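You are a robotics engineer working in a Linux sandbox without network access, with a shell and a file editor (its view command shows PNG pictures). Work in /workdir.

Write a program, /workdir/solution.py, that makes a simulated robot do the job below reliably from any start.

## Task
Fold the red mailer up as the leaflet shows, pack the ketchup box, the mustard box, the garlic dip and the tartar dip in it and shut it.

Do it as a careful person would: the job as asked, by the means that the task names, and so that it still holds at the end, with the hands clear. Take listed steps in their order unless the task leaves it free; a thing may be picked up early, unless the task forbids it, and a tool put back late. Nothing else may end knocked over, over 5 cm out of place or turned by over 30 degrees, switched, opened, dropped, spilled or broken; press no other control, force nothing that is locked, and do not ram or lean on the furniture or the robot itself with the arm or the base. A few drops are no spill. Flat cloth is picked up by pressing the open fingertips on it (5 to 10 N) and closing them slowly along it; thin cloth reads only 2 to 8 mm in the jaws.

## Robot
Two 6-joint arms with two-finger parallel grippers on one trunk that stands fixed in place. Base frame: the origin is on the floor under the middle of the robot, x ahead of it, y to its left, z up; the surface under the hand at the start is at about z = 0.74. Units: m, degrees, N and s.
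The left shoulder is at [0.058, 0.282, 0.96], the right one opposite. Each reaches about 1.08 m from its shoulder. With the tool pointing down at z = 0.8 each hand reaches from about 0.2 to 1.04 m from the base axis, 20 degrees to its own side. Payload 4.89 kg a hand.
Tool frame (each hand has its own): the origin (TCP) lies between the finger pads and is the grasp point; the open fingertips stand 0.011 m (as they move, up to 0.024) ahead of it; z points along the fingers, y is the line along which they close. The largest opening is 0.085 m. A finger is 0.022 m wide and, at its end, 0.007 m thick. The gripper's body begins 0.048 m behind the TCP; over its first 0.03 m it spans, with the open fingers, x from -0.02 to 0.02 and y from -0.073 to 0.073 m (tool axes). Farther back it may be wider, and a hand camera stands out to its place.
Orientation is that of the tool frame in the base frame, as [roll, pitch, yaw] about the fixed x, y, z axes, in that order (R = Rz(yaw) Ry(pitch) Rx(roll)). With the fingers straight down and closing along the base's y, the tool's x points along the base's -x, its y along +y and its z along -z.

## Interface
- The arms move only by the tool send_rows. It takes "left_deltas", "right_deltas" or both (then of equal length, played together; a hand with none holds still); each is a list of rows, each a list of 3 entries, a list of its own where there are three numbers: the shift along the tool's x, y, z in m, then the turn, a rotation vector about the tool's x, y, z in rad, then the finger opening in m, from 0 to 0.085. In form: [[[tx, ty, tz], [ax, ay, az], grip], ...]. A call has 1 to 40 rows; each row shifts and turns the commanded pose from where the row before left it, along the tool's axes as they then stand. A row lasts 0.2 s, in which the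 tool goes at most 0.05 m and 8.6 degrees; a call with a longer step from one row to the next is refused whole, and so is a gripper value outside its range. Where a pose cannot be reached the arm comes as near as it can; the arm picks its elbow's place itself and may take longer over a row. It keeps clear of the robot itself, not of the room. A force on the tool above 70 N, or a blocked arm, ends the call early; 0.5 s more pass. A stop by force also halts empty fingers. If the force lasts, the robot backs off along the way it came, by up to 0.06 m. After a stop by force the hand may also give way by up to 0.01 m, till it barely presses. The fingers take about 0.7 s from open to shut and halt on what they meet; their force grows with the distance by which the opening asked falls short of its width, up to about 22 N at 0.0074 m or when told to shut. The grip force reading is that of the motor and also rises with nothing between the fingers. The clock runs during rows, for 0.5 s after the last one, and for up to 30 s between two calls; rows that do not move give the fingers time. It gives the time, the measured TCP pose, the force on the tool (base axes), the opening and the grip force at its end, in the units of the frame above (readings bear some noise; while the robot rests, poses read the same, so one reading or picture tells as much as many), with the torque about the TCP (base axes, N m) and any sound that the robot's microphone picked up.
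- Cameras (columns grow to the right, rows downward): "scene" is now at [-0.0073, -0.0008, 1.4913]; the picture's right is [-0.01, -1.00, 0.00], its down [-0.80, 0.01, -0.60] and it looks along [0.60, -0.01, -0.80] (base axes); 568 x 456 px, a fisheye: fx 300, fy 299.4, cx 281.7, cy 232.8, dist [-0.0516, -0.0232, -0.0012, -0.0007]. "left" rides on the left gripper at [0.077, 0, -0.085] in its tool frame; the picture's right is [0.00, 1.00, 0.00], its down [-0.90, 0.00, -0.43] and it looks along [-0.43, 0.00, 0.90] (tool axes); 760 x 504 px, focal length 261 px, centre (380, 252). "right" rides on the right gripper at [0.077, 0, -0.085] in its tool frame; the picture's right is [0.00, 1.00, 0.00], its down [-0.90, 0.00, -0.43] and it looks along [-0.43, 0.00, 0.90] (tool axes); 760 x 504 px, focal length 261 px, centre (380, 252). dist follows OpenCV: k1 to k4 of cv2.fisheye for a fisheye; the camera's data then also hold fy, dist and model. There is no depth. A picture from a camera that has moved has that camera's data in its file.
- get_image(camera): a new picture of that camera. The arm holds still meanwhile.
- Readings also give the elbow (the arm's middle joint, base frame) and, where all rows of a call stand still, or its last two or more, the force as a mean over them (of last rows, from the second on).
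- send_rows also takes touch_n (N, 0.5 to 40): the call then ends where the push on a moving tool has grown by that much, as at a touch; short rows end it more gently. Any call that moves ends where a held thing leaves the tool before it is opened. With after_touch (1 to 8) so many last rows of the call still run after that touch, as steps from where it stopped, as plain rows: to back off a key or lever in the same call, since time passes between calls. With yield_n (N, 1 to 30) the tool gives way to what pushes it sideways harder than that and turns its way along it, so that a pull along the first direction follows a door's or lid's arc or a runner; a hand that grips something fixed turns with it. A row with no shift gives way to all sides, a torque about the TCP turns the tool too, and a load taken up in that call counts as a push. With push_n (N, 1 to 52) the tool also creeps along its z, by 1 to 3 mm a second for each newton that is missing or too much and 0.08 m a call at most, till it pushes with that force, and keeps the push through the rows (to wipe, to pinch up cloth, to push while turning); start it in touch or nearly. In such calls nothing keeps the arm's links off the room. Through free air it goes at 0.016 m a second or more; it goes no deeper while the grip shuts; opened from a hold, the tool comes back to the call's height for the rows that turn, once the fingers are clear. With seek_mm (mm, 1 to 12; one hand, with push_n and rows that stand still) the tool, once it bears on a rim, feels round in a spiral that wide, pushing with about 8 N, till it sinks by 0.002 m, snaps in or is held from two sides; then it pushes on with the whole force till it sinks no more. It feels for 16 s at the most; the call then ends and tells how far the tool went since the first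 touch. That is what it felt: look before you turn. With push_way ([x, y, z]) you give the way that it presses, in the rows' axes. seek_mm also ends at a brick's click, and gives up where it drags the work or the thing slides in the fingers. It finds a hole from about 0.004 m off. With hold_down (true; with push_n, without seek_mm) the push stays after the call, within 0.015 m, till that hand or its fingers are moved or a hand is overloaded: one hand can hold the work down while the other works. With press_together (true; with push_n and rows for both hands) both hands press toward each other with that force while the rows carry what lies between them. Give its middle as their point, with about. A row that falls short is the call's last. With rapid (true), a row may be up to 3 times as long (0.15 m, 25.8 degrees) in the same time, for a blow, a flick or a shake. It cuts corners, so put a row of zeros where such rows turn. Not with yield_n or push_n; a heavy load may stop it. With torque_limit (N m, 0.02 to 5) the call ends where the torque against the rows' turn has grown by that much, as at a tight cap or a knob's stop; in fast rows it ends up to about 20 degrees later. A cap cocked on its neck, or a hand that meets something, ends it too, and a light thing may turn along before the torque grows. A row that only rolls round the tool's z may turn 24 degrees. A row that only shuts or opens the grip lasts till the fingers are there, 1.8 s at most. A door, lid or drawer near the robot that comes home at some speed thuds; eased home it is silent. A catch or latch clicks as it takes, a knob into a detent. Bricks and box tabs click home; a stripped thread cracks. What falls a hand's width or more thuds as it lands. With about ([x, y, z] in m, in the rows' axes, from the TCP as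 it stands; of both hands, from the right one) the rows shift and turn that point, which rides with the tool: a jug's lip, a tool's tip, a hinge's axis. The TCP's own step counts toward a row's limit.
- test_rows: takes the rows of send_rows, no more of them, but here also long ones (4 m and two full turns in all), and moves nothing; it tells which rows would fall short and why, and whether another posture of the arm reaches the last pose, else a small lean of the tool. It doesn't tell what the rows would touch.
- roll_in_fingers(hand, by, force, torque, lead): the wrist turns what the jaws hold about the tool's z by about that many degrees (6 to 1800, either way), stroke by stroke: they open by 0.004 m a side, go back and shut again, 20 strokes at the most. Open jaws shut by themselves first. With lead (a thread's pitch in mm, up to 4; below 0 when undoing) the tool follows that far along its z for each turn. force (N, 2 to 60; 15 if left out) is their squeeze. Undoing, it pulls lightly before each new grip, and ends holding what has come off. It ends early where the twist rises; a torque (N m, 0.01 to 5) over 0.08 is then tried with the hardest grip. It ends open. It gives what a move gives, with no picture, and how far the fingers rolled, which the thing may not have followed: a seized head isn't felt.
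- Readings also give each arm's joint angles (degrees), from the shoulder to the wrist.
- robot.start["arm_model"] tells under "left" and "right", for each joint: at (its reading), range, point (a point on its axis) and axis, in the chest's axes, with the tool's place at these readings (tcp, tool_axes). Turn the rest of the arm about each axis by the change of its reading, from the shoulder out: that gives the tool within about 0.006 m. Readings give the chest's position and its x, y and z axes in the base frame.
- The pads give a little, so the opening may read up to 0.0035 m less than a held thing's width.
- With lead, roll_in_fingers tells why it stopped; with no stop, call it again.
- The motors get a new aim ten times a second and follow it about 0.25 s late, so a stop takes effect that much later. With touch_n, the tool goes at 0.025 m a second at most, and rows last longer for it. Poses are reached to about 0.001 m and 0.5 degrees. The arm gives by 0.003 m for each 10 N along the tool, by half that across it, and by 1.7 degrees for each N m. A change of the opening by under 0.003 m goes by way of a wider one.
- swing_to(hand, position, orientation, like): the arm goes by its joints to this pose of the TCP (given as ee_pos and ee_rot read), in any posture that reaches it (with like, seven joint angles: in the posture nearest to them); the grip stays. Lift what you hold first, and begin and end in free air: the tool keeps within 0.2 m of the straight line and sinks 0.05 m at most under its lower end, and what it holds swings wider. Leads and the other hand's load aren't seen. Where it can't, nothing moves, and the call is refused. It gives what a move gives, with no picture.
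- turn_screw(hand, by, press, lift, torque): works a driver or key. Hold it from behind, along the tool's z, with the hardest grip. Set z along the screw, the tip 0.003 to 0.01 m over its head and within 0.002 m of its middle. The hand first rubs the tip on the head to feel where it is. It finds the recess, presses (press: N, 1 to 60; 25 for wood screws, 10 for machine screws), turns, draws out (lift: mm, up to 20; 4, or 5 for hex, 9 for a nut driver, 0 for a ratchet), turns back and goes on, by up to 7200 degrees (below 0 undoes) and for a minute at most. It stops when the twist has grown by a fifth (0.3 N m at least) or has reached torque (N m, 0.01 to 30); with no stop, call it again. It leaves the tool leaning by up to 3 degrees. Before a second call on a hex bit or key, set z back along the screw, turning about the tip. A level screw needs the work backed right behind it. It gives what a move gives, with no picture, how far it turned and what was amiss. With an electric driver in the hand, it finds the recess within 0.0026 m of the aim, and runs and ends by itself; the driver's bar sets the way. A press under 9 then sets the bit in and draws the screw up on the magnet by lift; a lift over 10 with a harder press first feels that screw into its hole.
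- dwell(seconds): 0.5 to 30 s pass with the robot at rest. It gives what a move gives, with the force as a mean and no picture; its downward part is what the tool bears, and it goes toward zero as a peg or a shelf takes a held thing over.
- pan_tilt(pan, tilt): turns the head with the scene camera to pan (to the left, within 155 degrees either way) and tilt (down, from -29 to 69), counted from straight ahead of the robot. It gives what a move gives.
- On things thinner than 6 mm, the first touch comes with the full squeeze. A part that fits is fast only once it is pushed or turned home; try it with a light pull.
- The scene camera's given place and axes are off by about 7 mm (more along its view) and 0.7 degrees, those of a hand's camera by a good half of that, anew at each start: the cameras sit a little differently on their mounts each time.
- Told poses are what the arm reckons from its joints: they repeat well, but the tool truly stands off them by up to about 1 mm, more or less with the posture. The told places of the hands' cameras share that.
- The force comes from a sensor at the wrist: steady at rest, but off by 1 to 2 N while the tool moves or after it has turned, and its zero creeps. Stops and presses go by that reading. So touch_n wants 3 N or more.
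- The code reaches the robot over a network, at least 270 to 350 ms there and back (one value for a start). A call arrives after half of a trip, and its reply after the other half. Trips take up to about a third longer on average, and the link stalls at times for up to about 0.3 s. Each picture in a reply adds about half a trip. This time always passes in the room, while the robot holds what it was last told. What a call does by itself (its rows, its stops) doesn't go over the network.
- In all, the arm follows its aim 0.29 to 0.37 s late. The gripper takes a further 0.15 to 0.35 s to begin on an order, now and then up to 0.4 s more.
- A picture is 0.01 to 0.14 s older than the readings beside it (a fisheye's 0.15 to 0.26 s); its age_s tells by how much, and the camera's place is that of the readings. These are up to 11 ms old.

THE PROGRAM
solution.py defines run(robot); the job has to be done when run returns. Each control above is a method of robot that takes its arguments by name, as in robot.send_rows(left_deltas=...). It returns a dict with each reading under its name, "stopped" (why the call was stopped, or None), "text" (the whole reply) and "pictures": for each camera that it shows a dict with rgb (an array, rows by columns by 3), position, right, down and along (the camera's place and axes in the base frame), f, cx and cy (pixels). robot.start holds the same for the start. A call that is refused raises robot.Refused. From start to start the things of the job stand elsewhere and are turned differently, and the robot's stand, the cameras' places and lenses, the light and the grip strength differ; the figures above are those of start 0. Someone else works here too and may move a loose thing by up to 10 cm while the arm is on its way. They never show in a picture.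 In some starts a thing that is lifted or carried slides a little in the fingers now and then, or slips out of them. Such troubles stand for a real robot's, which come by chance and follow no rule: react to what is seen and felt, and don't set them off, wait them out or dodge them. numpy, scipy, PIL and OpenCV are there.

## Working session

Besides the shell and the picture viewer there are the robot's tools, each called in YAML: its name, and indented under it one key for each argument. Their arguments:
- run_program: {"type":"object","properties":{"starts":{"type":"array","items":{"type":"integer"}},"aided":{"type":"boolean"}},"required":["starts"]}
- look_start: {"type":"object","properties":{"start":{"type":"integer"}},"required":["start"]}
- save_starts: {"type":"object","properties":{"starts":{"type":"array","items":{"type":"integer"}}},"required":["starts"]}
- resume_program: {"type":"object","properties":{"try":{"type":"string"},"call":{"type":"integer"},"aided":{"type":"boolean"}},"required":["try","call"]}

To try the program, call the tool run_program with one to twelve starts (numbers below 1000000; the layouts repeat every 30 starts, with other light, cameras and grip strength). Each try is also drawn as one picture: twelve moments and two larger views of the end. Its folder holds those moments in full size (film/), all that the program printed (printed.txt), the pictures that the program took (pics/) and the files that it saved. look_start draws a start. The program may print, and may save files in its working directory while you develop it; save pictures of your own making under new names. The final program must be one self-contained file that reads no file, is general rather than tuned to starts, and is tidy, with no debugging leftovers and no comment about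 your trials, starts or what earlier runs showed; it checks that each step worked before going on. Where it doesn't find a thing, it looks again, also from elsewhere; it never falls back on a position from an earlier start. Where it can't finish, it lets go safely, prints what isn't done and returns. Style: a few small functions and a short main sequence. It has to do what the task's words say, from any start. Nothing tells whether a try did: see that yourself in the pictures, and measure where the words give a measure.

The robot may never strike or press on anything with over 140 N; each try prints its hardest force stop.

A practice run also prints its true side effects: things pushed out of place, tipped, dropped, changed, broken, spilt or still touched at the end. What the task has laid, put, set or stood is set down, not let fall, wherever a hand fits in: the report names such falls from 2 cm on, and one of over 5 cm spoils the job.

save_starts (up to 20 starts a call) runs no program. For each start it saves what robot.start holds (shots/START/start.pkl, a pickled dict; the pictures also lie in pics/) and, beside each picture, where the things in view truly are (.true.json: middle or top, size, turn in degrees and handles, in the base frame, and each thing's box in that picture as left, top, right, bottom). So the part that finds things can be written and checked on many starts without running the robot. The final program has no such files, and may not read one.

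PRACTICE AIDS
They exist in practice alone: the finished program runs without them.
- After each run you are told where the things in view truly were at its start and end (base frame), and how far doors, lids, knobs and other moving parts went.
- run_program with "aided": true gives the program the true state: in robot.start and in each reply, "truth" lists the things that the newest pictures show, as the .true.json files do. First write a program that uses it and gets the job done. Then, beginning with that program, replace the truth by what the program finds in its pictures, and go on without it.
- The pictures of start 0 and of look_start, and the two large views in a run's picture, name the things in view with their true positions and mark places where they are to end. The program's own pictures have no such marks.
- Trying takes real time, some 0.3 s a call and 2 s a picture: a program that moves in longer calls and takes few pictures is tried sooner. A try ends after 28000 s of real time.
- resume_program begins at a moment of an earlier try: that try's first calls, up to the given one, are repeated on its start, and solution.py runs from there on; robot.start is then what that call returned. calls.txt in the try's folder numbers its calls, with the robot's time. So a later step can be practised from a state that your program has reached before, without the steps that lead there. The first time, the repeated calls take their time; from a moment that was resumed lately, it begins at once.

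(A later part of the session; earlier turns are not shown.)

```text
truly, at the start (base frame, m): red mailer middle [0.417, 0.22, 0.741], turned -68.0 degrees; ketchup box middle [0.361, -0.281, 0.758], turned -176.0 degrees; red mailer inside top [0.421, 0.222, 0.743], turned -68.0 degrees; mustard box middle [0.365, -0.196, 0.758], turned -176.0 degrees; garlic dip middle [0.496, -0.273, 0.758], turned 94.0 degrees; tartar dip middle [0.489, -0.189, 0.758], turned 94.0 degrees; mailer leaflet middle [0.73, -0.31, 0.873], turned -77.0 degrees; red mailer right lid wing middle [0.65, 0.18, 0.741], turned to 0.0 degrees (shut 90.0, open 0.0); red mailer right back ear middle [0.56, 0.132, 0.741], turned to 0.0 degrees (shut 90.0, open 0.0); red mailer lid middle [0.604, 0.294, 0.741], turned to 0.0 degrees (shut 90.0, open 0.0); red mailer tuck flap middle [0.693, 0.329, 0.741], turned to -0.0 degrees (shut 90.0, open 0.0); red mailer back wall middle [0.512, 0.258, 0.741], turned to -0.0 degrees (shut 90.0, open 0.0); red mailer right outer wall middle [0.47, 0.087, 0.741], turned to 0.0 degrees (shut 90.0, open 0.0); red mailer right wall top middle [0.484, 0.052, 0.741], turned to 0.0 degrees (shut 90.0, open 0.0); red mailer right inner wall middle [0.498, 0.017, 0.741], turned to 0.0 degrees (shut 90.0, open 0.0); teal t-shirt middle [0.461, -0.619, 0.784], its own corners (two of the hem, then the upper outer ends) [[0.473, -0.688, 0.741], [0.469, -0.478, 0.749], [0.522, -0.565, 0.741], [0.512, -0.604, 0.741]], the middle of its top edge [0.534, -0.549, 0.741], 14% lying open
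truly, at the end (base frame, m): red mailer middle [0.588, 0.221, 0.741], turned -88.0 degrees; red mailer left wall top middle [0.584, 0.326, 0.811], turned to 87.7 degrees (shut 90.0, open 0.0); red mailer right wall top middle [0.593, 0.115, 0.811], turned to 86.7 degrees (shut 90.0, open 0.0); red mailer left front ear middle [0.545, 0.324, 0.777], turned to 89.5 degrees (shut 90.0, open 0.0); red mailer right front ear middle [0.553, 0.114, 0.777], turned to 89.5 degrees (shut 90.0, open 0.0); red mailer left lid wing middle [0.591, 0.318, 0.784], turned to 89.1 degrees (shut 90.0, open 0.0); red mailer left outer wall middle [0.584, 0.329, 0.776], turned to 89.6 degrees (shut 90.0, open 0.0); red mailer right lid wing middle [0.6, 0.124, 0.784], turned to 89.1 degrees (shut 90.0, open 0.0); red mailer right outer wall middle [0.593, 0.112, 0.776], turned to 89.6 degrees (shut 90.0, open 0.0); red mailer left inner wall middle [0.584, 0.322, 0.777], turned to 91.7 degrees (shut 90.0, open 0.0); red mailer right inner wall middle [0.593, 0.119, 0.777], turned to 92.7 degrees (shut 90.0, open 0.0); red mailer lid middle [0.596, 0.221, 0.81], turned to 95.8 degrees (shut 90.0, open 0.0); red mailer tuck flap middle [0.528, 0.218, 0.778], turned to 82.8 degrees (shut 90.0, open 0.0); red mailer front wall middle [0.519, 0.218, 0.776], turned to 84.9 degrees (shut 90.0, open 0.0); red mailer back wall middle [0.658, 0.223, 0.776], turned to 84.7 degrees (shut 90.0, open 0.0); sampler tray middle [0.423, -0.237, 0.748], turned 94.0 degrees
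truly, parts that move: red mailer right lid wing turns from 90 (shut) to 0 (open) degrees: 0 at the start, -0.1 to 93.1 on the way, 89.1 at the end; red mailer right back ear turns from 90 (shut) to 0 (open) degrees: 0 at the start, -31.3 to 155.6 on the way, 89.5 at the end; red mailer lid turns from 90 (shut) to 0 (open) degrees: 0 at the start, -37.1 to 95.8 on the way, 95.8 at the end; red mailer tuck flap turns from 90 (shut) to 0 (open) degrees: -0 at the start, -0 to 108.5 on the way, 82.8 at the end; red mailer back wall turns from 90 (shut) to 0 (open) degrees: -0 at the start, -0 to 149.1 on the way, 84.7 at the end; red mailer right outer wall turns from 90 (shut) to 0 (open) degrees: 0 at the start, -0.1 to 90.4 on the way, 89.6 at the end; red mailer right wall top turns from 90 (shut) to 0 (open) degrees: 0 at the start, -2.6 to 88 on the way, 86.7 at the end; red mailer right inner wall turns from 90 (shut) to 0 (open) degrees: 0 at the start, 0 to 110.1 on the way, 92.7 at the end
The mailer is folded, packed and shut.

start 111: the program ran to its end; ended at 805 s after 373 calls; force stops 0; side effects: none; picture: runs/089_start111/film.png
truly, at the start (base frame, m): red mailer middle [0.49, 0.264, 0.741], turned -74.0 degrees; ketchup box middle [0.354, -0.131, 0.758], turned 110.0 degrees; red mailer inside top [0.494, 0.265, 0.743], turned -74.0 degrees; mustard box middle [0.437, -0.112, 0.758], turned 110.0 degrees; garlic dip middle [0.397, -0.259, 0.758], turned 20.0 degrees; tartar dip middle [0.477, -0.231, 0.758], turned 20.0 degrees; mailer leaflet middle [0.747, -0.136, 0.873], turned -92.0 degrees; red mailer back wall middle [0.587, 0.292, 0.741], turned to -0.0 degrees (shut 90.0, open 0.0); red mailer front wall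 middle [0.393, 0.237, 0.741], turned to 0.0 degrees (shut 90.0, open 0.0); red mailer left outer wall middle [0.451, 0.402, 0.741], turned to 0.0 degrees (shut 90.0, open 0.0); red mailer right outer wall middle [0.528, 0.127, 0.741], turned to 0.0 degrees (shut 90.0, open 0.0); red mailer left back ear middle [0.549, 0.421, 0.741], turned to 0.0 degrees (shut 90.0, open 0.0); red mailer left front ear middle [0.357, 0.367, 0.741], turned to -0.0 degrees (shut 90.0, open 0.0); red mailer left wall top middle [0.441, 0.438, 0.741], turned to 0.0 degrees (shut 90.0, open 0.0); red mailer right back ear middle [0.622, 0.161, 0.741], turned to 0.0 degrees (shut 90.0, open 0.0); red mailer right front ear middle [0.43, 0.107, 0.741], turned to -0.0 degrees (shut 90.0, open 0.0)
truly, at the end (base frame, m): red mailer middle [0.615, 0.274, 0.741], turned -93.0 degrees; red mailer left wall top middle [0.621, 0.379, 0.811], turned to 87.3 degrees (shut 90.0, open 0.0); red mailer right wall top middle [0.609, 0.169, 0.811], turned to 87.1 degrees (shut 90.0, open 0.0); red mailer left front ear middle [0.583, 0.381, 0.777], turned to 89.6 degrees (shut 90.0, open 0.0); red mailer right front ear middle [0.571, 0.172, 0.777], turned to 89.6 degrees (shut 90.0, open 0.0); red mailer left outer wall middle [0.622, 0.383, 0.776], turned to 89.6 degrees (shut 90.0, open 0.0); red mailer left lid wing middle [0.629, 0.371, 0.783], turned to 89.1 degrees (shut 90.0, open 0.0); red mailer right outer wall middle [0.609, 0.166, 0.776], turned to 89.6 degrees (shut 90.0, open 0.0); red mailer right lid wing middle [0.617, 0.177, 0.783], turned to 89.1 degrees (shut 90.0, open 0.0); red mailer left inner wall middle [0.621, 0.376, 0.777], turned to 92.1 degrees (shut 90.0, open 0.0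); red mailer right inner wall middle [0.609, 0.173, 0.777], turned to 92.3 degrees (shut 90.0, open 0.0); red mailer lid middle [0.623, 0.274, 0.809], turned to 96.7 degrees (shut 90.0, open 0.0); red mailer tuck flap middle [0.555, 0.278, 0.776], turned to 82.2 degrees (shut 90.0, open 0.0); red mailer front wall middle [0.547, 0.278, 0.776], turned to 86.2 degrees (shut 90.0, open 0.0); red mailer back wall middle [0.685, 0.27, 0.776], turned to 84.6 degrees (shut 90.0, open 0.0); mailer leaflet middle [0.747, -0.136, 0.873], turned -92.0 degrees
truly, parts that move: red mailer back wall turns from 90 (shut) to 0 (open) degrees: -0 at the start, -0 to 149 on the way, 84.6 at the end; red mailer front wall turns from 90 (shut) to 0 (open) degrees: 0 at the start, 0 to 161.3 on the way, 86.2 at the end; red mailer left outer wall turns from 90 (shut) to 0 (open) degrees: 0 at the start, -0.1 to 90 on the way, 89.6 at the end; red mailer right outer wall turns from 90 (shut) to 0 (open) degrees: 0 at the start, -0.1 to 91.3 on the way, 89.6 at the end; red mailer left back ear turns from 90 (shut) to 0 (open) degrees: 0 at the start, -30.8 to 163.9 on the way, 89.6 at the end; red mailer left front ear turns from 90 (shut) to 0 (open) degrees: -0 at the start, -77.3 to 159.5 on the way, 89.6 at the end; red mailer left wall top turns from 90 (shut) to 0 (open) degrees: 0 at the start, -2.8 to 88.9 on the way, 87.3 at the end; red mailer right back ear turns from 90 (shut) to 0 (open) degrees: 0 at the start, -30.8 to 158 on the way, 89.6 at the end
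The mailer is folded, packed and shut.

start 112: the program ran to its end; ended at 764 s after 369 calls; force stops 0; side effects: none; picture: runs/089_start112/film.png
truly, at the start (base frame, m): red mailer middle [0.452, 0.263, 0.741], turned -69.0 degrees; ketchup box middle [0.492, -0.201, 0.758], turned -44.0 degrees; red mailer inside top [0.455, 0.265, 0.743], turned -69.0 degrees; mustard box middle [0.425, -0.255, 0.758], turned -44.0 degrees; garlic dip middle [0.396, -0.105, 0.758], turned -134.0 degrees; tartar dip middle [0.338, -0.165, 0.758], turned -134.0 degrees; mailer leaflet middle [0.773, -0.121, 0.873], turned -81.0 degrees; sampler tray middle [0.417, -0.184, 0.748], turned -134.0 degrees; red mailer back wall middle [0.546, 0.3, 0.741], turned to -0.0 degrees (shut 90.0, open 0.0); red mailer right back ear middle [0.593, 0.173, 0.741], turned to 0.0 degrees (shut 90.0, open 0.0); red mailer right outer wall middle [0.503, 0.13, 0.741], turned to 0.0 degrees (shut 90.0, open 0.0); red mailer front wall middle [0.358, 0.227, 0.741], turned to 0.0 degrees (shut 90.0, open 0.0); red mailer right wall top middle [0.517, 0.094, 0.741], turned to 0.0 degrees (shut 90.0, open 0.0); red mailer lid middle [0.639, 0.335, 0.741], turned to 0.0 degrees (shut 90.0, open 0.0); red mailer right front ear middle [0.407, 0.102, 0.741], turned to -0.0 degrees (shut 90.0, open 0.0); red mailer left back ear middle [0.497, 0.425, 0.741], turned to 0.0 degrees (shut 90.0, open 0.0)
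truly, at the end (base frame, m): red mailer middle [0.607, 0.279, 0.741], turned -92.0 degrees; ketchup box middle [0.604, 0.216, 0.753], turned -3.0 degrees; red mailer right wall top middle [0.603, 0.174, 0.811], turned to 88.3 degrees (shut 90.0, open 0.0); red mailer left wall top middle [0.611, 0.384, 0.811], turned to 86.8 degrees (shut 90.0, open 0.0); red mailer right front ear middle [0.564, 0.176, 0.777], turned to 89.5 degrees (shut 90.0, open 0.0); red mailer left front ear middle [0.572, 0.386, 0.777], turned to 89.5 degrees (shut 90.0, open 0.0); red mailer right lid wing middle [0.611, 0.182, 0.783], turned to 89.1 degrees (shut 90.0, open 0.0); red mailer right outer wall middle [0.603, 0.171, 0.776], turned to 89.6 degrees (shut 90.0, open 0.0); red mailer left lid wing middle [0.618, 0.376, 0.783], turned to 89.1 degrees (shut 90.0, open 0.0); red mailer left outer wall middle [0.612, 0.388, 0.776], turned to 89.6 degrees (shut 90.0, open 0.0); red mailer right inner wall middle [0.604, 0.178, 0.777], turned to 91.1 degrees (shut 90.0, open 0.0); red mailer left inner wall middle [0.611, 0.38, 0.777], turned to 92.6 degrees (shut 90.0, open 0.0); red mailer lid middle [0.615, 0.279, 0.809], turned to 96.0 degrees (shut 90.0, open 0.0); red mailer tuck flap middle [0.547, 0.281, 0.778], turned to 82.7 degrees (shut 90.0, open 0.0); red mailer front wall middle [0.538, 0.282, 0.776], turned to 85.4 degrees (shut 90.0, open 0.0); red mailer back wall middle [0.677, 0.276, 0.776], turned to 84.7 degrees (shut 90.0, open 0.0)
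truly, parts that move: red mailer back wall turns from 90 (shut) to 0 (open) degrees: -0 at the start, -0 to 149.8 on the way, 84.7 at the end; red mailer right back ear turns from 90 (shut) to 0 (open) degrees: 0 at the start, -26.3 to 156 on the way, 89.6 at the end; red mailer right outer wall turns from 90 (shut) to 0 (open) degrees: 0 at the start, -0.1 to 90.4 on the way, 89.6 at the end; red mailer front wall turns from 90 (shut) to 0 (open) degrees: 0 at the start, 0 to 161.4 on the way, 85.4 at the end; red mailer right wall top turns from 90 (shut) to 0 (open) degrees: 0 at the start, -2.9 to 89.8 on the way, 88.3 at the end; red mailer lid turns from 90 (shut) to 0 (open) degrees: 0 at the start, -37 to 96 on the way, 96 at the end; red mailer right front ear turns from 90 (shut) to 0 (open) degrees: -0 at the start, -73.9 to 162 on the way, 89.5 at the end; red mailer left back ear turns from 90 (shut) to 0 (open) degrees: 0 at the start, -33.7 to 159.2 on the way, 89.6 at the end
The mailer is folded, packed and shut.

start 113: the program ran to its end; ended at 766 s after 371 calls; force stops 0; side effects: none; picture: runs/089_start113/film.png
truly, at the start (base frame, m): red mailer middle [0.424, 0.255, 0.741], turned -76.0 degrees; ketchup box middle [0.332, -0.166, 0.758], turned 145.0 degrees; red mailer inside top [0.428, 0.256, 0.743], turned -76.0 degrees; mustard box middle [0.389, -0.102, 0.758], turned 145.0 degrees; garlic dip middle [0.441, -0.246, 0.758], turned 55.0 degrees; tartar dip middle [0.489, -0.177, 0.758], turned 55.0 degrees; mailer leaflet middle [0.742, -0.175, 0.873], turned -87.0 degrees; red mailer back wall middle [0.522, 0.28, 0.741], turned to -0.0 degrees (shut 90.0, open 0.0); red mailer lid middle [0.618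, 0.303, 0.741], turned to 0.0 degrees (shut 90.0, open 0.0); red mailer left back ear middle [0.488, 0.41, 0.741], turned to 0.0 degrees (shut 90.0, open 0.0); red mailer right back ear middle [0.553, 0.148, 0.741], turned to 0.0 degrees (shut 90.0, open 0.0); red mailer left lid wing middle [0.59, 0.423, 0.741], turned to 0.0 degrees (shut 90.0, open 0.0); red mailer right lid wing middle [0.649, 0.184, 0.741], turned to 0.0 degrees (shut 90.0, open 0.0); red mailer left outer wall middle [0.39, 0.394, 0.741], turned to 0.0 degrees (shut 90.0, open 0.0); red mailer tuck flap middle [0.711, 0.326, 0.741], turned to -0.0 degrees (shut 90.0, open 0.0); red mailer right outer wall middle [0.458, 0.117, 0.741], turned to 0.0 degrees (shut 90.0, open 0.0)
truly, at the end (base frame, m): red mailer middle [0.613, 0.237, 0.741], turned -93.0 degrees; red mailer right wall top middle [0.607, 0.132, 0.811], turned to 87.3 degrees (shut 90.0, open 0.0); red mailer left wall top middle [0.619, 0.342, 0.811], turned to 84.3 degrees (shut 90.0, open 0.0); red mailer right front ear middle [0.568, 0.134, 0.777], turned to 89.6 degrees (shut 90.0, open 0.0); red mailer left front ear middle [0.58, 0.344, 0.777], turned to 89.6 degrees (shut 90.0, open 0.0); red mailer right outer wall middle [0.607, 0.128, 0.776], turned to 89.6 degrees (shut 90.0, open 0.0); red mailer right lid wing middle [0.615, 0.139, 0.783], turned to 89.1 degrees (shut 90.0, open 0.0); red mailer left outer wall middle [0.62, 0.345, 0.776], turned to 89.6 degrees (shut 90.0, open 0.0); red mailer left lid wing middle [0.626, 0.334, 0.783], turned to 89.1 degrees (shut 90.0, open 0.0); red mailer right inner wall middle [0.608, 0.136, 0.777], turned to 92.1 degrees (shut 90.0, open 0.0); red mailer left inner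 wall middle [0.619, 0.338, 0.777], turned to 95.1 degrees (shut 90.0, open 0.0); red mailer lid middle [0.621, 0.236, 0.809], turned to 96.6 degrees (shut 90.0, open 0.0); red mailer tuck flap middle [0.553, 0.24, 0.776], turned to 82.2 degrees (shut 90.0, open 0.0); red mailer front wall middle [0.544, 0.241, 0.776], turned to 85.8 degrees (shut 90.0, open 0.0); red mailer back wall middle [0.683, 0.233, 0.776], turned to 84.7 degrees (shut 90.0, open 0.0); mailer leaflet middle [0.742, -0.175, 0.873], turned -87.0 degrees
truly, parts that move: red mailer back wall turns from 90 (shut) to 0 (open) degrees: -0 at the start, -0 to 148.9 on the way, 84.7 at the end; red mailer lid turns from 90 (shut) to 0 (open) degrees: 0 at the start, -36.9 to 96.6 on the way, 96.6 at the end; red mailer left back ear turns from 90 (shut) to 0 (open) degrees: 0 at the start, -30.2 to 162.5 on the way, 89.6 at the end; red mailer right back ear turns from 90 (shut) to 0 (open) degrees: 0 at the start, -23.4 to 156.5 on the way, 89.6 at the end; red mailer left lid wing turns from 90 (shut) to 0 (open) degrees: 0 at the start, -0.1 to 92.4 on the way, 89.1 at the end; red mailer right lid wing turns from 90 (shut) to 0 (open) degrees: 0 at the start, -0.5 to 91.2 on the way, 89.1 at the end; red mailer left outer wall turns from 90 (shut) to 0 (open) degrees: 0 at the start, -0.1 to 90.1 on the way, 89.6 at the end; red mailer tuck flap turns from 90 (shut) to 0 (open) degrees: -0 at the start, -0 to 97.7 on the way, 82.2 at the end
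The mailer is folded, packed and shut.
```

```bash
cd /workdir && ls && ls runs | tail -15 && wc -l solution.py && cat mont.py && for d in runs/089_*; do echo $d; cat $d/printed.txt | tail -8; done
```

```text
__pycache__
cal.py
dev
dev_ok049
dry.py
dry2.py
dry3.py
dry4.py
dry5.py
ed.py
lay.py
lg.sh
mk.sh
mkdrop.py
mont.py
pics
rect.py
replay.py
rl.py
rs.py
rs2.py
runs
shots
sm.sh
solution.py
src
src_058
src_067
src_070
src_077
src_078
src_084
src_085
src_089
start0
th.py
top.py
vt.py
yw.py
z1.py
z10.py
z11.py
z12.py
z13.py
z14.py
z15.py
z2.py
z3.py
z4.py
z5.py
z6.py
z7.py
z8.py
z9.py
087_start94
088_start5
088_start9
089_start102
089_start103
089_start104
089_start105
089_start106
089_start107
089_start108
089_start109
089_start110
089_start111
089_start112
089_start113
1177 solution.py
import sys,glob,os
from PIL import Image,ImageDraw
# usage: mont.py run cols scale pattern... [crop=l,t,r,b]
a=sys.argv[1:]; crop=None
if a[-1].startswith('crop='): crop=tuple(map(int,a.pop()[5:].split(',')))
d=sorted(glob.glob('runs/*'),key=lambda x:int(x[5:].split('_')[0]))[-1] if a[0]=='last' else (glob.glob(f'runs/{a[0]}')+glob.glob(f'runs/{a[0]}_*'))[0]
fs=[f for p in a[3:] for f in sorted(glob.glob(f'{d}/{p}' if '/' in p or p.endswith('png') else f'{d}/pics/{p}.png')) if '/000_' not in f]
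cols=int(a[1]); sc=float(a[2]); ims=[]
for f in fs:
    im=Image.open(f).convert('RGB')
    if crop: im=im.crop(crop)
    im=im.resize((int(im.width*sc),int(im.height*sc)),Image.LANCZOS); ImageDraw.Draw(im).text((3,3),os.path.basename(f),fill=(255,255,0)); ims.append(im)
w=max(i.width for i in ims);h=max(i.height for i in ims)
W=Image.new('RGB',(w*min(cols,len(ims)),h*((len(ims)+cols-1)//cols)))
for i,im in enumerate(ims): W.paste(im,(w*(i%cols),h*(i//cols)))
W.save('pics/a.png'); print(W.size,len(ims))
runs/089_start102
The mailer is folded, packed and shut.
runs/089_start103
The mailer is folded, packed and shut.
runs/089_start104
The mailer is folded, packed and shut.
runs/089_start105
The mailer is folded, packed and shut.
runs/089_start106
The mailer is folded, packed and shut.
runs/089_start107
The mailer is folded, packed and shut.
runs/089_start108
The mailer is folded, packed and shut.
runs/089_start109
The mailer is folded, packed and shut.
runs/089_start110
The mailer is folded, packed and shut.
runs/089_start111
The mailer is folded, packed and shut.
runs/089_start112
The mailer is folded, packed and shut.
runs/089_start113
The mailer is folded, packed and shut.
```

```bash
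cd /workdir && cat solution.py | head -520
```

```text
"""Folds the red mailer, packs the four sauces in it and shuts it.

Lengths are in mm and angles in degrees. Hand poses are given in the mailer's frame: its origin is on
the table under the middle of the mailer's floor, U points to the lid, V to the left and UP upward.
"""
import re
from contextlib import suppress
from dataclasses import dataclass, replace

import cv2
import numpy as np
from scipy.ndimage import map_coordinates
from scipy.spatial.transform import Rotation

U, V, UP = np.eye(3)
TABLE = 740.0
HANDS = ('left', 'right')
OUT = {'left': V, 'right': -V}
OTHER = {'left': 'right', 'right': 'left'}


class Failed(Exception):
    """A step did not come out as it should."""


# ---------------------------------------------------------------- geometry

def sin(a):
    return np.sin(np.radians(a))


def cos(a):
    return np.cos(np.radians(a))


def wrap(a, period=360):
    return (a + period / 2) % period - period / 2


def unit(v):
    return np.asarray(v, float) / np.linalg.norm(v, axis=-1, keepdims=True)


def turn(axis, a):
    return cv2.Rodrigues(unit(axis) * np.radians(a))[0]


def axes(z, x):
    """Tool axes with the fingers along z and the camera on the side x."""
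    z = unit(z)
    x = unit(x - z * (x @ z))
    return np.column_stack([x, np.cross(z, x), z])


def leaning(toward, a, camera):
    """Tool axes with the fingers down and the wrist leaning by a toward a level direction."""
    return turn(np.cross(UP, toward), a) @ axes(-UP, camera)


# ---------------------------------------------------------------- shapes of the things

class Shape:
    """Flat convex panels joined by creases. A state holds x, y, the top's z, yaw and each crease's angle."""

    def __init__(self, panels, thickness, colour, ground=None, stride=8):
        self.panels, self.half = panels, thickness / 2
        self.colour, self.ground, self.stride = colour, ground, stride

    def place(self, state):
        """Each panel's corners in the base frame, and the step from there to either of its faces."""
        frames = {None: (turn(UP, state['yaw']), np.array([state['x'], state['y'], state['z'] - self.half]))}
        placed = []
        for name, (parent, hinge, outline) in self.panels.items():
            R, t = frames[parent]
            if parent:
                fold = turn(np.cross(hinge, UP), state[name])
                R, t = R @ fold, t + R @ (hinge - fold @ hinge)
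            frames[name] = R, t
            placed.append((np.array(outline) @ R[:, :2].T + t, R[:, 2] * self.half))
        return placed

    def rim(self, state, gap=6):
        """Points along all the panels' edges, with each one's direction and step to the faces."""
        parts = []
        for (corners, step), (_, _, outline) in zip(self.place(state), self.panels.values()):
            lengths = np.linalg.norm(np.roll(outline, -1, 0) - outline, axis=1)
            marks = np.r_[0, np.cumsum(lengths)]
            share, edge = np.modf(np.interp(np.arange(gap / 2, marks[-1], gap), marks, np.arange(len(marks))))
            along = (np.roll(corners, -1, 0) - corners)[edge.astype(int)]
            parts.append((corners[edge.astype(int)] + along * share[:, None], unit(along), step + 0 * along))
        return [np.vstack(p) for p in zip(*parts)]


def mailer_panels():
    """Each panel of the flat blank: the panel it hangs on, where its crease lies, and its outline."""
    def mirrored(*half):
        return list(half) + [(u, -v) for u, v in reversed(half)]

    panels = {'floor': (None, None, mirrored((-66.5, 108.3), (66.5, 108.3))),
              'front': ('floor', U * -66.5, mirrored((-136, 105), (-66.5, 105))),
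              'back': ('floor', U * 66.5, mirrored((66.5, 105), (135.3, 105))),
              'lid': ('back', U * 135.3, mirrored((135.3, 97), (264.9, 97))),
              'flap': ('lid', U * 264.9, mirrored((264.9, 92), (306, 92), (321.5, 86), (327.3, 70)))}
    ear = [(69.5, 105), (69.5, 167), (118, 167), (131, 143), (133.5, 105)]
    for h in HANDS:
        for name, parent, hinge, outline in (
                ('front ear', 'front', 105, [(-u, v) for u, v in ear]),
                ('back ear', 'back', 105, ear),
                ('wing', 'lid', 97, [(258, 97), (237, 156.5), (192, 156.5), (166, 140), (147, 120), (138, 97)]),
                ('outer', 'floor', 108.3, [(-68, 108.3), (-68, 177.3), (68, 177.3), (68, 108.3)]),
                ('top', f'{h} outer', 177.3, [(-66, 177.3), (-64, 184), (64, 184), (66, 177.3)]),
                ('inner', f'{h} top', 184, [(-64, 184), (-62, 251.5), (62, 251.5), (64, 184)])):
            panels[f'{h} {name}'] = (parent, OUT[h] * hinge, [(u, v * OUT[h][1]) for u, v in outline])
    return panels


MAILER = Shape(mailer_panels(), 3, 'red', ground='wood', stride=16)
CREASES = list(MAILER.panels)[1:]


# ---------------------------------------------------------------- seeing

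# Bounds of log(red / green) and log(green / blue), counted from those of the table top.
COLOURS = {'wood': [(-0.12, -0.14), (0.2, 0.3)], 'red': [(0.28, -0.6), (9, 0.3)],
           'yellow': [(-0.3, 0.35), (0.4, 9)], 'green': [(-9, -0.05), (-0.4, 9)],
           'blue': [(-9, -9), (-0.3, -0.55)]}


class View:
    """A picture with its camera. mounts holds how far each camera sits off its told place."""

    def __init__(self, name, picture, mounts):
        self.name, self.camera, self.mounts = name, picture, mounts
        self.centre = np.array(picture['position']) * 1000
        self.axes = np.column_stack([picture[k] for k in ('right', 'down', 'along')])
        rgb = cv2.GaussianBlur(np.float32(picture['rgb']), (0, 0), 0.8) + 6
        chroma = np.log(rgb[..., :2] / rgb[..., 1:])
        woody = (abs(chroma - (0.2, 0.38)) < 0.2).all(-1) & (rgb[..., 1] > 60)
        chroma -= np.median(chroma[woody], 0) if woody.mean() > 0.02 else (0.2, 0.3)
        red, green, blue = cv2.split(rgb)
        chroma[(red > 255) & (green > np.maximum(215, blue + 18)) & (blue > 120)] = 0  # overexposed wood
        self.colour = {k: np.minimum(chroma - low, high - chroma).min(-1) for k, (low, high) in COLOURS.items()}
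        # Thin lines of the table's colour are the card's cut edges.
        wood = self.colour['wood']
        wood[:] = np.minimum(wood, cv2.blur(np.float32(wood > 0), (11, 11)) - 0.5)
        self.votes = {k: np.float32(c > 0) - (wood > 0) for k, c in self.colour.items()}

    def project(self, points, state=None):
        mount = np.array([(state or {}).get((self.name, i), self.mounts.get((self.name, i), 0.0)) for i in range(6)])
        seen = ((points - self.centre) @ self.axes - mount[:3]) @ cv2.Rodrigues(np.radians(mount[3:]))[0]
        c = self.camera
        flat = seen[..., :2] / np.maximum(seen[..., 2:], 10)
        if 'dist' in c:
            r = np.linalg.norm(flat, axis=-1, keepdims=True) + 1e-9
            flat *= np.arctan(r) * np.polyval([*c['dist'][::-1], 1], np.arctan(r) ** 2) / r
        return flat * (c['f'], c.get('fy', c['f'])) + (c['cx'], c['cy'])

    def silhouette(self, shape, state):
        mask = np.zeros(self.colour['red'].shape, np.uint8)
        for corners, step in shape.place(state):
            pixels = self.project(np.vstack([corners + step, corners - step]), state)
            cv2.fillConvexPoly(mask, cv2.convexHull(np.int32(pixels.round())), 1)
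        return mask

    def without(self, shape, state):
        """This view with a thing blanked out, so that another of its colour shows beside it."""
        self.colour[shape.colour][cv2.dilate(self.silhouette(shape, state), np.ones((5, 5))) > 0] = np.nan
        return self

    def contour(self, shape, state):
        """The rim's points that lie on the silhouette: their numbers, faces, pixels and outward normals."""
        points, along, step = shape.rim(state)
        pixels = self.project(points, state)
        normal = unit((self.project(points + along, state) - pixels + 1e-9)[:, ::-1] * (1, -1))
        index = np.tile(np.arange(len(points)), 2)
        normal = np.vstack([normal, -normal])
        face = np.sign(((self.project(points + step, state) - pixels)[index] * normal).sum(1))[:, None]
        pixels = self.project(points[index] + face * step[index], state)
        beyond = pixels[:, None] + normal[:, None] * np.array([[1.5], [3], [5]])
        clear = (sample(self.silhouette(shape, state), beyond, 1) == 0).all(1)
        return index[clear], face[clear], pixels[clear], normal[clear]

    def edge_offsets(self, shape, pixels, normal, reach):
        """How far along its normal each point is from the nearest edge of the shape's colour."""
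        s = np.arange(-reach, reach + 3.1, 0.5)
        line = pixels[:, None] + normal[:, None] * s[:, None]
        inside = sample(self.colour[shape.colour], line, np.nan)
        before, after = inside[:, :-6], inside[:, 1:-5]
        edge = (before > 0) & (after <= 0)
        if shape.ground:
            edge &= sample(self.colour[shape.ground], line[:, 6:], -1) > 0
        offsets = np.where(edge, s[:-6] + 0.5 * before / np.maximum(before - after, 1e-9), np.inf)
        return offsets[np.arange(len(offsets)), abs(offsets).argmin(1)]


def sample(image, pixels, outside):
    return map_coordinates(image, [pixels[..., 1], pixels[..., 0]], order=1, cval=outside)


def fit(shape, views, state, slack, reaches=(14, 10, 7, 5, 3, 3)):
    """Moves the values named in slack, each as readily as its slack allows, till the outline lies on the edges seen."""
    keys, sigma = list(slack), np.array(list(slack.values()), float)
    start = np.array([state.get(k, 0.0) for k in keys])
    change = np.zeros(len(keys))

    def moved(by):
        return {**state, **dict(zip(keys, start + sigma * by))}

    def outward(trial, contours):
        points, _, step = shape.rim(trial)
        return np.concatenate([(view.project(points[i] + face * step[i], trial) * normal).sum(1)
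                               for view, (i, face, _, normal) in zip(views, contours)])

    for reach in reaches:
        contours = [view.contour(shape, moved(change)) for view in views]
        offsets = np.concatenate([v.edge_offsets(shape, *c[2:], reach) for v, c in zip(views, contours)])
        found = np.isfinite(offsets)
        now = outward(moved(change), contours)
        slopes = np.array([outward(moved(change + d), contours) - now for d in np.eye(len(keys)) / 100])[:, found] * 100
        update = np.zeros(len(keys))
        for _ in range(4):
            weighted = slopes / (1 + ((offsets[found] - update @ slopes) / (reach / 4)) ** 2)
            update = np.linalg.solve(weighted @ slopes.T + np.eye(len(keys)), weighted @ offsets[found] - change)
        change += update
    return moved(change)


def agreement(shape, views, state, reach=2.5):
    """The share of the outline in plain sight that has an edge right on it. Blanked parts count half."""
    hits = in_sight = 0
    for view in views:
        _, _, pixels, normal = view.contour(shape, state)
        hit = np.isfinite(view.edge_offsets(shape, pixels, normal, reach))
        own = view.colour[shape.colour]
        plain = np.maximum(own, view.colour[shape.ground]) if shape.ground else np.ones_like(own)
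        hits += hit.sum()
        in_sight += (hit | (np.minimum(*[sample(plain, pixels + d * normal, -1) for d in (-3, 3)]) > 0)).sum()
        in_sight -= np.isnan(sample(own, pixels, 0)).sum() / 2
    return hits / (in_sight + 5)


def overlap(shape, views, state):
    """Pixels of the shape's colour within its silhouette, less those of bare table."""
    return sum(cv2.sumElems(view.votes[shape.colour] * view.silhouette(shape, state))[0] for view in views)


def search(shape, views, state, span, yaws):
    """The best of the turns, each at the place within span where the most of the shape shows its colour."""
    home = {**state, 'x': 0, 'y': 0, 'yaw': 0}
    points = np.vstack([0.88 * corners + 0.12 * corners.mean(0) + step for corners, step in shape.place(home)])
    steps = np.arange(-span, span + 1, shape.stride)
    spots = np.array([(state['x'] + a, state['y'] + b, 0) for a in steps for b in steps])
    votes = [cv2.GaussianBlur(view.votes[shape.colour], (0, 0), 2) for view in views]
    best = []
    for yaw in yaws:
        placed = spots[:, None] + points @ turn(UP, yaw).T
        x, y, _ = spots[sum(sample(v, view.project(placed), 0).sum(1) for view, v in zip(views, votes)).argmax()]
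        best.append({**state, 'x': x, 'y': y, 'yaw': wrap(yaw)})
    return max(best, key=lambda trial: overlap(shape, views, trial))


# ---------------------------------------------------------------- moving

@dataclass
class Tip:
    """A hand's pose: the point between its fingertips, its axes, its opening and whether it squeezes."""
    p: np.ndarray
    R: np.ndarray
    w: float = 0
    squeeze: bool = False

    def __add__(self, shift):
        return replace(self, p=np.add(self.p, shift))

    def back(self, by):
        return self + self.R[:, 2] * -by

    def lead(self):
        """How far the fingertips stand ahead of the TCP."""
        return np.sqrt(57.5 ** 2 - (self.w / 2 - 5.7) ** 2) - 33.5


def rotation_between(a, b):
    return Rotation.from_matrix(a.R.T @ b.R).as_rotvec()


def blend(a, b, t):
    R = a.R @ cv2.Rodrigues(rotation_between(a, b) * t)[0]
    return Tip(a.p + (b.p - a.p) * t, R, a.w + (b.w - a.w) * t, b.squeeze)


def row(a, b):
    opening = 0.0 if b.squeeze else float(np.clip(b.w, 0, 85)) / 1000
    return [(a.R.T @ (b.p - a.p) / 1000).tolist(), rotation_between(a, b).tolist(), opening]


class Rig:
    """The robot, with what it knows of the mailer. aim holds the commanded TCP poses in the base frame."""

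    def __init__(self, robot):
        self.robot, self.reply, self.mounts, self.clicks = robot, robot.start, {}, 0
        self.mailer = {'x': 0, 'y': 0, 'z': TABLE + 3, 'yaw': 0, **dict.fromkeys(CREASES, 0)}
        self.aim = {h: self.tcp(h) for h in HANDS}

    def learn(self, state):
        self.mailer = {k: state[k] for k in self.mailer}
        self.mounts.update({k: value for k, value in state.items() if k not in self.mailer})

    def frame(self):
        return turn(UP, self.mailer['yaw']), np.array([self.mailer['x'], self.mailer['y'], TABLE])

    def to_base(self, tip):
        R, origin = self.frame()
        return replace(tip, p=origin + R @ tip.p, R=R @ tip.R).back(tip.lead())

    def to_mailer(self, tcp):
        R, origin = self.frame()
        return replace(tcp, p=R.T @ (tcp.p - origin), R=R.T @ tcp.R).back(-tcp.lead())

    def tcp(self, h):
        R = Rotation.from_euler('xyz', self.reply[f'{h}_ee_rot'], degrees=True).as_matrix()
        return Tip(np.array(self.reply[f'{h}_ee_pos']) * 1000, R, min(self.reply[f'{h}_width'] * 1000, 85))

    def at(self, h):
        return self.to_mailer(self.aim[h])

    def measured(self, h):
        return self.to_mailer(self.tcp(h))

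    def force(self, h):
        return self.frame()[0].T @ self.reply[f'{h}_contact_force']

    def view(self, camera):
        return View(camera, self.robot.get_image(camera=camera)['pictures'][camera], self.mounts)

    def move(self, paths, speed=200, spin=40, touch=None):
        """Takes each hand through its poses, all in step. Tells whether a touch of that force ended it."""
        paths = {h: [path] if isinstance(path, Tip) else path for h, path in paths.items()}
        last, poses = self.aim, []
        for i in range(max(map(len, paths.values()))):
            goal = {h: self.to_base(path[min(i, len(path) - 1)]) for h, path in paths.items()}
            seconds = max(max(np.linalg.norm(goal[h].p - last[h].p) / speed, abs(goal[h].w - last[h].w) / 100,
                              np.degrees(np.linalg.norm(rotation_between(last[h], goal[h]))) / spin) for h in goal)
            n = int(seconds / 0.2 - 1e-6) + 1
            poses += [{h: blend(last[h], goal[h], (k + 1) / n) for h in goal} for k in range(n)]
            last = goal
        return self.send(poses, **({'touch_n': touch} if touch else {}))

    def send(self, poses, **options):
        for _ in range(8):
            part = [self.aim] + poses[:40]
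            rows = {f'{h}_deltas': [row(a[h], b[h]) for a, b in zip(part, part[1:])] for h in poses[0]}
            try:
                self.reply = self.robot.send_rows(**rows, **options)
            except self.robot.Refused as refusal:
                raise Failed(refusal) from None
            self.clicks += self.reply['text'].count('click')
            stop = self.reply['stopped'] or ('out of reach' in self.reply['text'] and 'out of reach')
            if stop:
                meant = {**self.aim, **part[-1]}
                self.aim = {h: replace(self.tcp(h), w=a.w, squeeze=a.squeeze) for h, a in meant.items()}
                if 'as was asked' in stop:
                    return True
                # Card that slides off a pushing finger also counts as a held thing leaving.
                if 'held thing left' not in stop or any(a.squeeze and not self.holds(h) for h, a in self.aim.items()):
                    raise Failed(stop)
                poses = [{**meant, **pose} for pose in poses[int(re.search(r'row (\d+)', stop + ' row 1')[1]) - 1:]]
                poses[:0] = [{h: blend(replace(self.aim[h], w=a.w), a, t / 4) for h, a in poses[0].items()}
                             for t in (1, 2, 3)]
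            else:
                self.aim, poses = {**self.aim, **part[-1]}, poses[40:]
            if not poses:
                return False
        raise Failed('the move keeps stopping')

    def reaches(self, h, path):
        poses = [self.aim[h], *map(self.to_base, path)]
        return 'short' not in self.robot.test_rows(**{f'{h}_deltas': list(map(row, poses, poses[1:]))})['text']

    def grip(self, hands, w, squeeze=False):
        """Sets the opening with the arms at rest. A squeeze has to find something to hold."""
        self.send([{h: replace(self.aim[h], w=w, squeeze=squeeze) for h in hands}])
        for h in hands if squeeze else ():
            if not self.holds(h):
                raise Failed('the grip missed')
            self.aim[h].w = self.tcp(h).w

    def holds(self, h):
        return self.aim[h].squeeze and self.tcp(h).w > self.aim[h].w / 3


# ---------------------------------------------------------------- keeping track of the mailer

DOWN = axes(-UP, -U)
POSE_SLACK = {'x': 10, 'y': 10, 'yaw': 3}
MOUNT_SLACK = {(camera, i): size * (2 if camera == 'scene' else 1)
               for camera in ('scene', *HANDS) for i, size in enumerate((4, 4, 5, 0.4, 0.4, 0.4))}


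def sweep(views, state, before, expected):
    """The likeliest angles of the creases that were to move. One that hardly shows stays as expected."""
    def merit(trial):
        return overlap(MAILER, views, trial) - 5 * sum(abs(trial[k] - a) for k, a in expected.items())

    shares = np.linspace(0, 1.1, 12)
    part_way = [{**state, **{k: before[k] + t * (a - before[k]) for k, a in expected.items()}} for t in shares]
    state = max(part_way, key=merit)
    for k, a in expected.items():
        state = max([state] + [{**state, k: angle} for angle in (before[k], *shares * a)], key=merit)
    return state


def read_mailer(views, before, expected):
    """The mailer's state in these views, after a step that should have brought some creases to the expected angles."""
    slack = {**POSE_SLACK, **{k: 2 if k in expected else 0.4 for k in CREASES if before[k] or k in expected}}

    def settle(guess):
        rough = fit(MAILER, views, guess, slack, (30, 24, 18, 14, 10, 7))
        return fit(MAILER, views, sweep(views, rough, before, expected), slack)

    def merit(state):
        return agreement(MAILER, views, state)

    best = settle({**before, **expected})
    if merit(best) < 0.8:
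        in_place = fit(MAILER, views, sweep(views, before, before, expected), slack, (7, 5, 3, 3))
        best = max(best, in_place, key=merit)
    if merit(best) < 0.7:
        elsewhere = [settle(search(MAILER, views, guess, 130, guess['yaw'] + np.arange(-40, 41, 5)))
                     for guess in (before, {**before, **expected})]
        best = max(best, *elsewhere, key=merit)
    return best


def look(rig, expected=None):
    """Raises both hands beside the mailer and measures its place and its creases."""
    # Cut edges have the table's colour, so standing walls are seen from where the front one's foot shows.
    u = -65 if {**rig.mailer, **(expected or {})}['back'] > 20 else 40
    for height, spread in ((200, 170), (290, 150)):
        rig.move({h: Tip(U * u + OUT[h] * spread + UP * height, DOWN, rig.aim[h].w) for h in HANDS})
        views = [rig.view(h) for h in HANDS]
        state = read_mailer(views, rig.mailer, expected or {})
        if agreement(MAILER, views, state) > 0.6:
            rig.mailer = state
            return views
    raise Failed('the mailer cannot be made out')


def confirm(rig, h):
    """A last glance from a hand that is about to touch: the mailer has to be where it was."""
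    view = rig.view(h)
    state = fit(MAILER, [view], rig.mailer, POSE_SLACK, (14, 7, 4))
    if agreement(MAILER, [view], state) < 0.45 or max(abs(state[k] - rig.mailer[k]) for k in POSE_SLACK) > 7:
        raise Failed('the mailer has been moved')
    return view


def survey(rig):
    """Finds the flat blank anywhere on the table, and gives the views of all three cameras."""
    rig.mailer.update(x=0, y=0, yaw=0)
    for x, y, pan in ((480, 100, 12), (560, 220, 30), (420, -50, -10)):
        rig.move({h: Tip(OUT[h] * 230 + (x, y, 300), DOWN, 85) for h in HANDS})
        rig.robot.pan_tilt(pan=pan, tilt=55)
        views = [rig.view(c) for c in ('scene', *HANDS)]
        state = search(MAILER, views[:1], {**rig.mailer, 'x': 550, 'y': y}, 400, np.arange(0, 360, 6))
        state = fit(MAILER, views[:1], state, {'x': 30, 'y': 30, 'yaw': 10})
        state = fit(MAILER, views, state, {**POSE_SLACK, **MOUNT_SLACK}, (20, 14, 10, 7, 5, 3))
        if agreement(MAILER, views, state) > 0.7:
            rig.learn(state)
            return views
    raise Failed('the flat mailer is not in sight')


def calibrate(rig):
    """Learns how the cameras sit, from views of the flat blank with the wrists turned three ways."""
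    views = []
    for camera in (-V, V, -U):
        rig.move({h: [Tip(U * 30 + OUT[h] * 150 + UP * 200, R, 85) for R in (DOWN, axes(-UP, camera))] for h in HANDS})
        views += [rig.view(h) for h in HANDS]
    views.append(rig.view('scene'))
    state = fit(MAILER, views, rig.mailer, {**POSE_SLACK, **MOUNT_SLACK}, (20, 14, 10, 7, 5, 3, 2, 2))
    if agreement(MAILER, views, state) < 0.85:
        raise Failed('the views of the blank disagree')
    rig.learn(state)


# ---------------------------------------------------------------- laying the blank out

BALANCE = U * 70
CELL = 5
GROUND = np.stack(np.meshgrid(np.arange(0, 1200, CELL), np.arange(-700, 900, CELL), TABLE, indexing='ij'), -1)[:, :, 0]


def table_room(views, blank):
    """For each cell of GROUND, how far the bare table, or the blank on it, reaches to every side."""
    bare = np.zeros(GROUND.shape[:2], np.uint8)
    front = 0
    for view in views:
        pixels = view.project(GROUND)
        card = cv2.dilate(sample(view.silhouette(MAILER, blank), pixels, 0), np.ones((3, 3)))
        bare |= card | (sample(view.colour['wood'], pixels, -1) > 0)
        # The floor may have the table's colour, but the table's front edge shows as a step all across.
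        light = np.log(np.dstack([sample(c, pixels, np.nan) for c in cv2.split(np.float32(view.camera['rgb']) + 6)]))
        light[cv2.dilate(card, np.ones((7, 7))) > 0] = np.nan
        stepped = (abs(light[2:] - light[:-2]).max(-1) > 0.2).sum(1) * CELL > 400
        front = max([front, *np.flatnonzero(stepped & (GROUND[1:-1, 0, 0] < blank['x'])) + 1])
    bare[:front + 1] = 0
    bare = cv2.medianBlur(bare, 5)
    return CELL * (cv2.distanceTransform(bare, cv2.DIST_L2, 3) - cv2.distanceTransform(1 - bare, cv2.DIST_L2, 3))


def work_place(views, blank):
    """Where the blank, lid away from the robot, has bare table all round it and on its way there."""
    room = table_room(views, blank)
    rim = MAILER.rim({**blank, 'x': 0, 'y': 0, 'yaw': 0}, 25)[0] - BALANCE
    start = np.array([blank['x'], blank['y'], 0]) + turn(UP, blank['yaw']) @ BALANCE

    def crowding(points, margin):
        return np.max(margin - map_coordinates(room, ((points - GROUND[0, 0])[:, :2] / CELL).T, order=1), initial=0)
```

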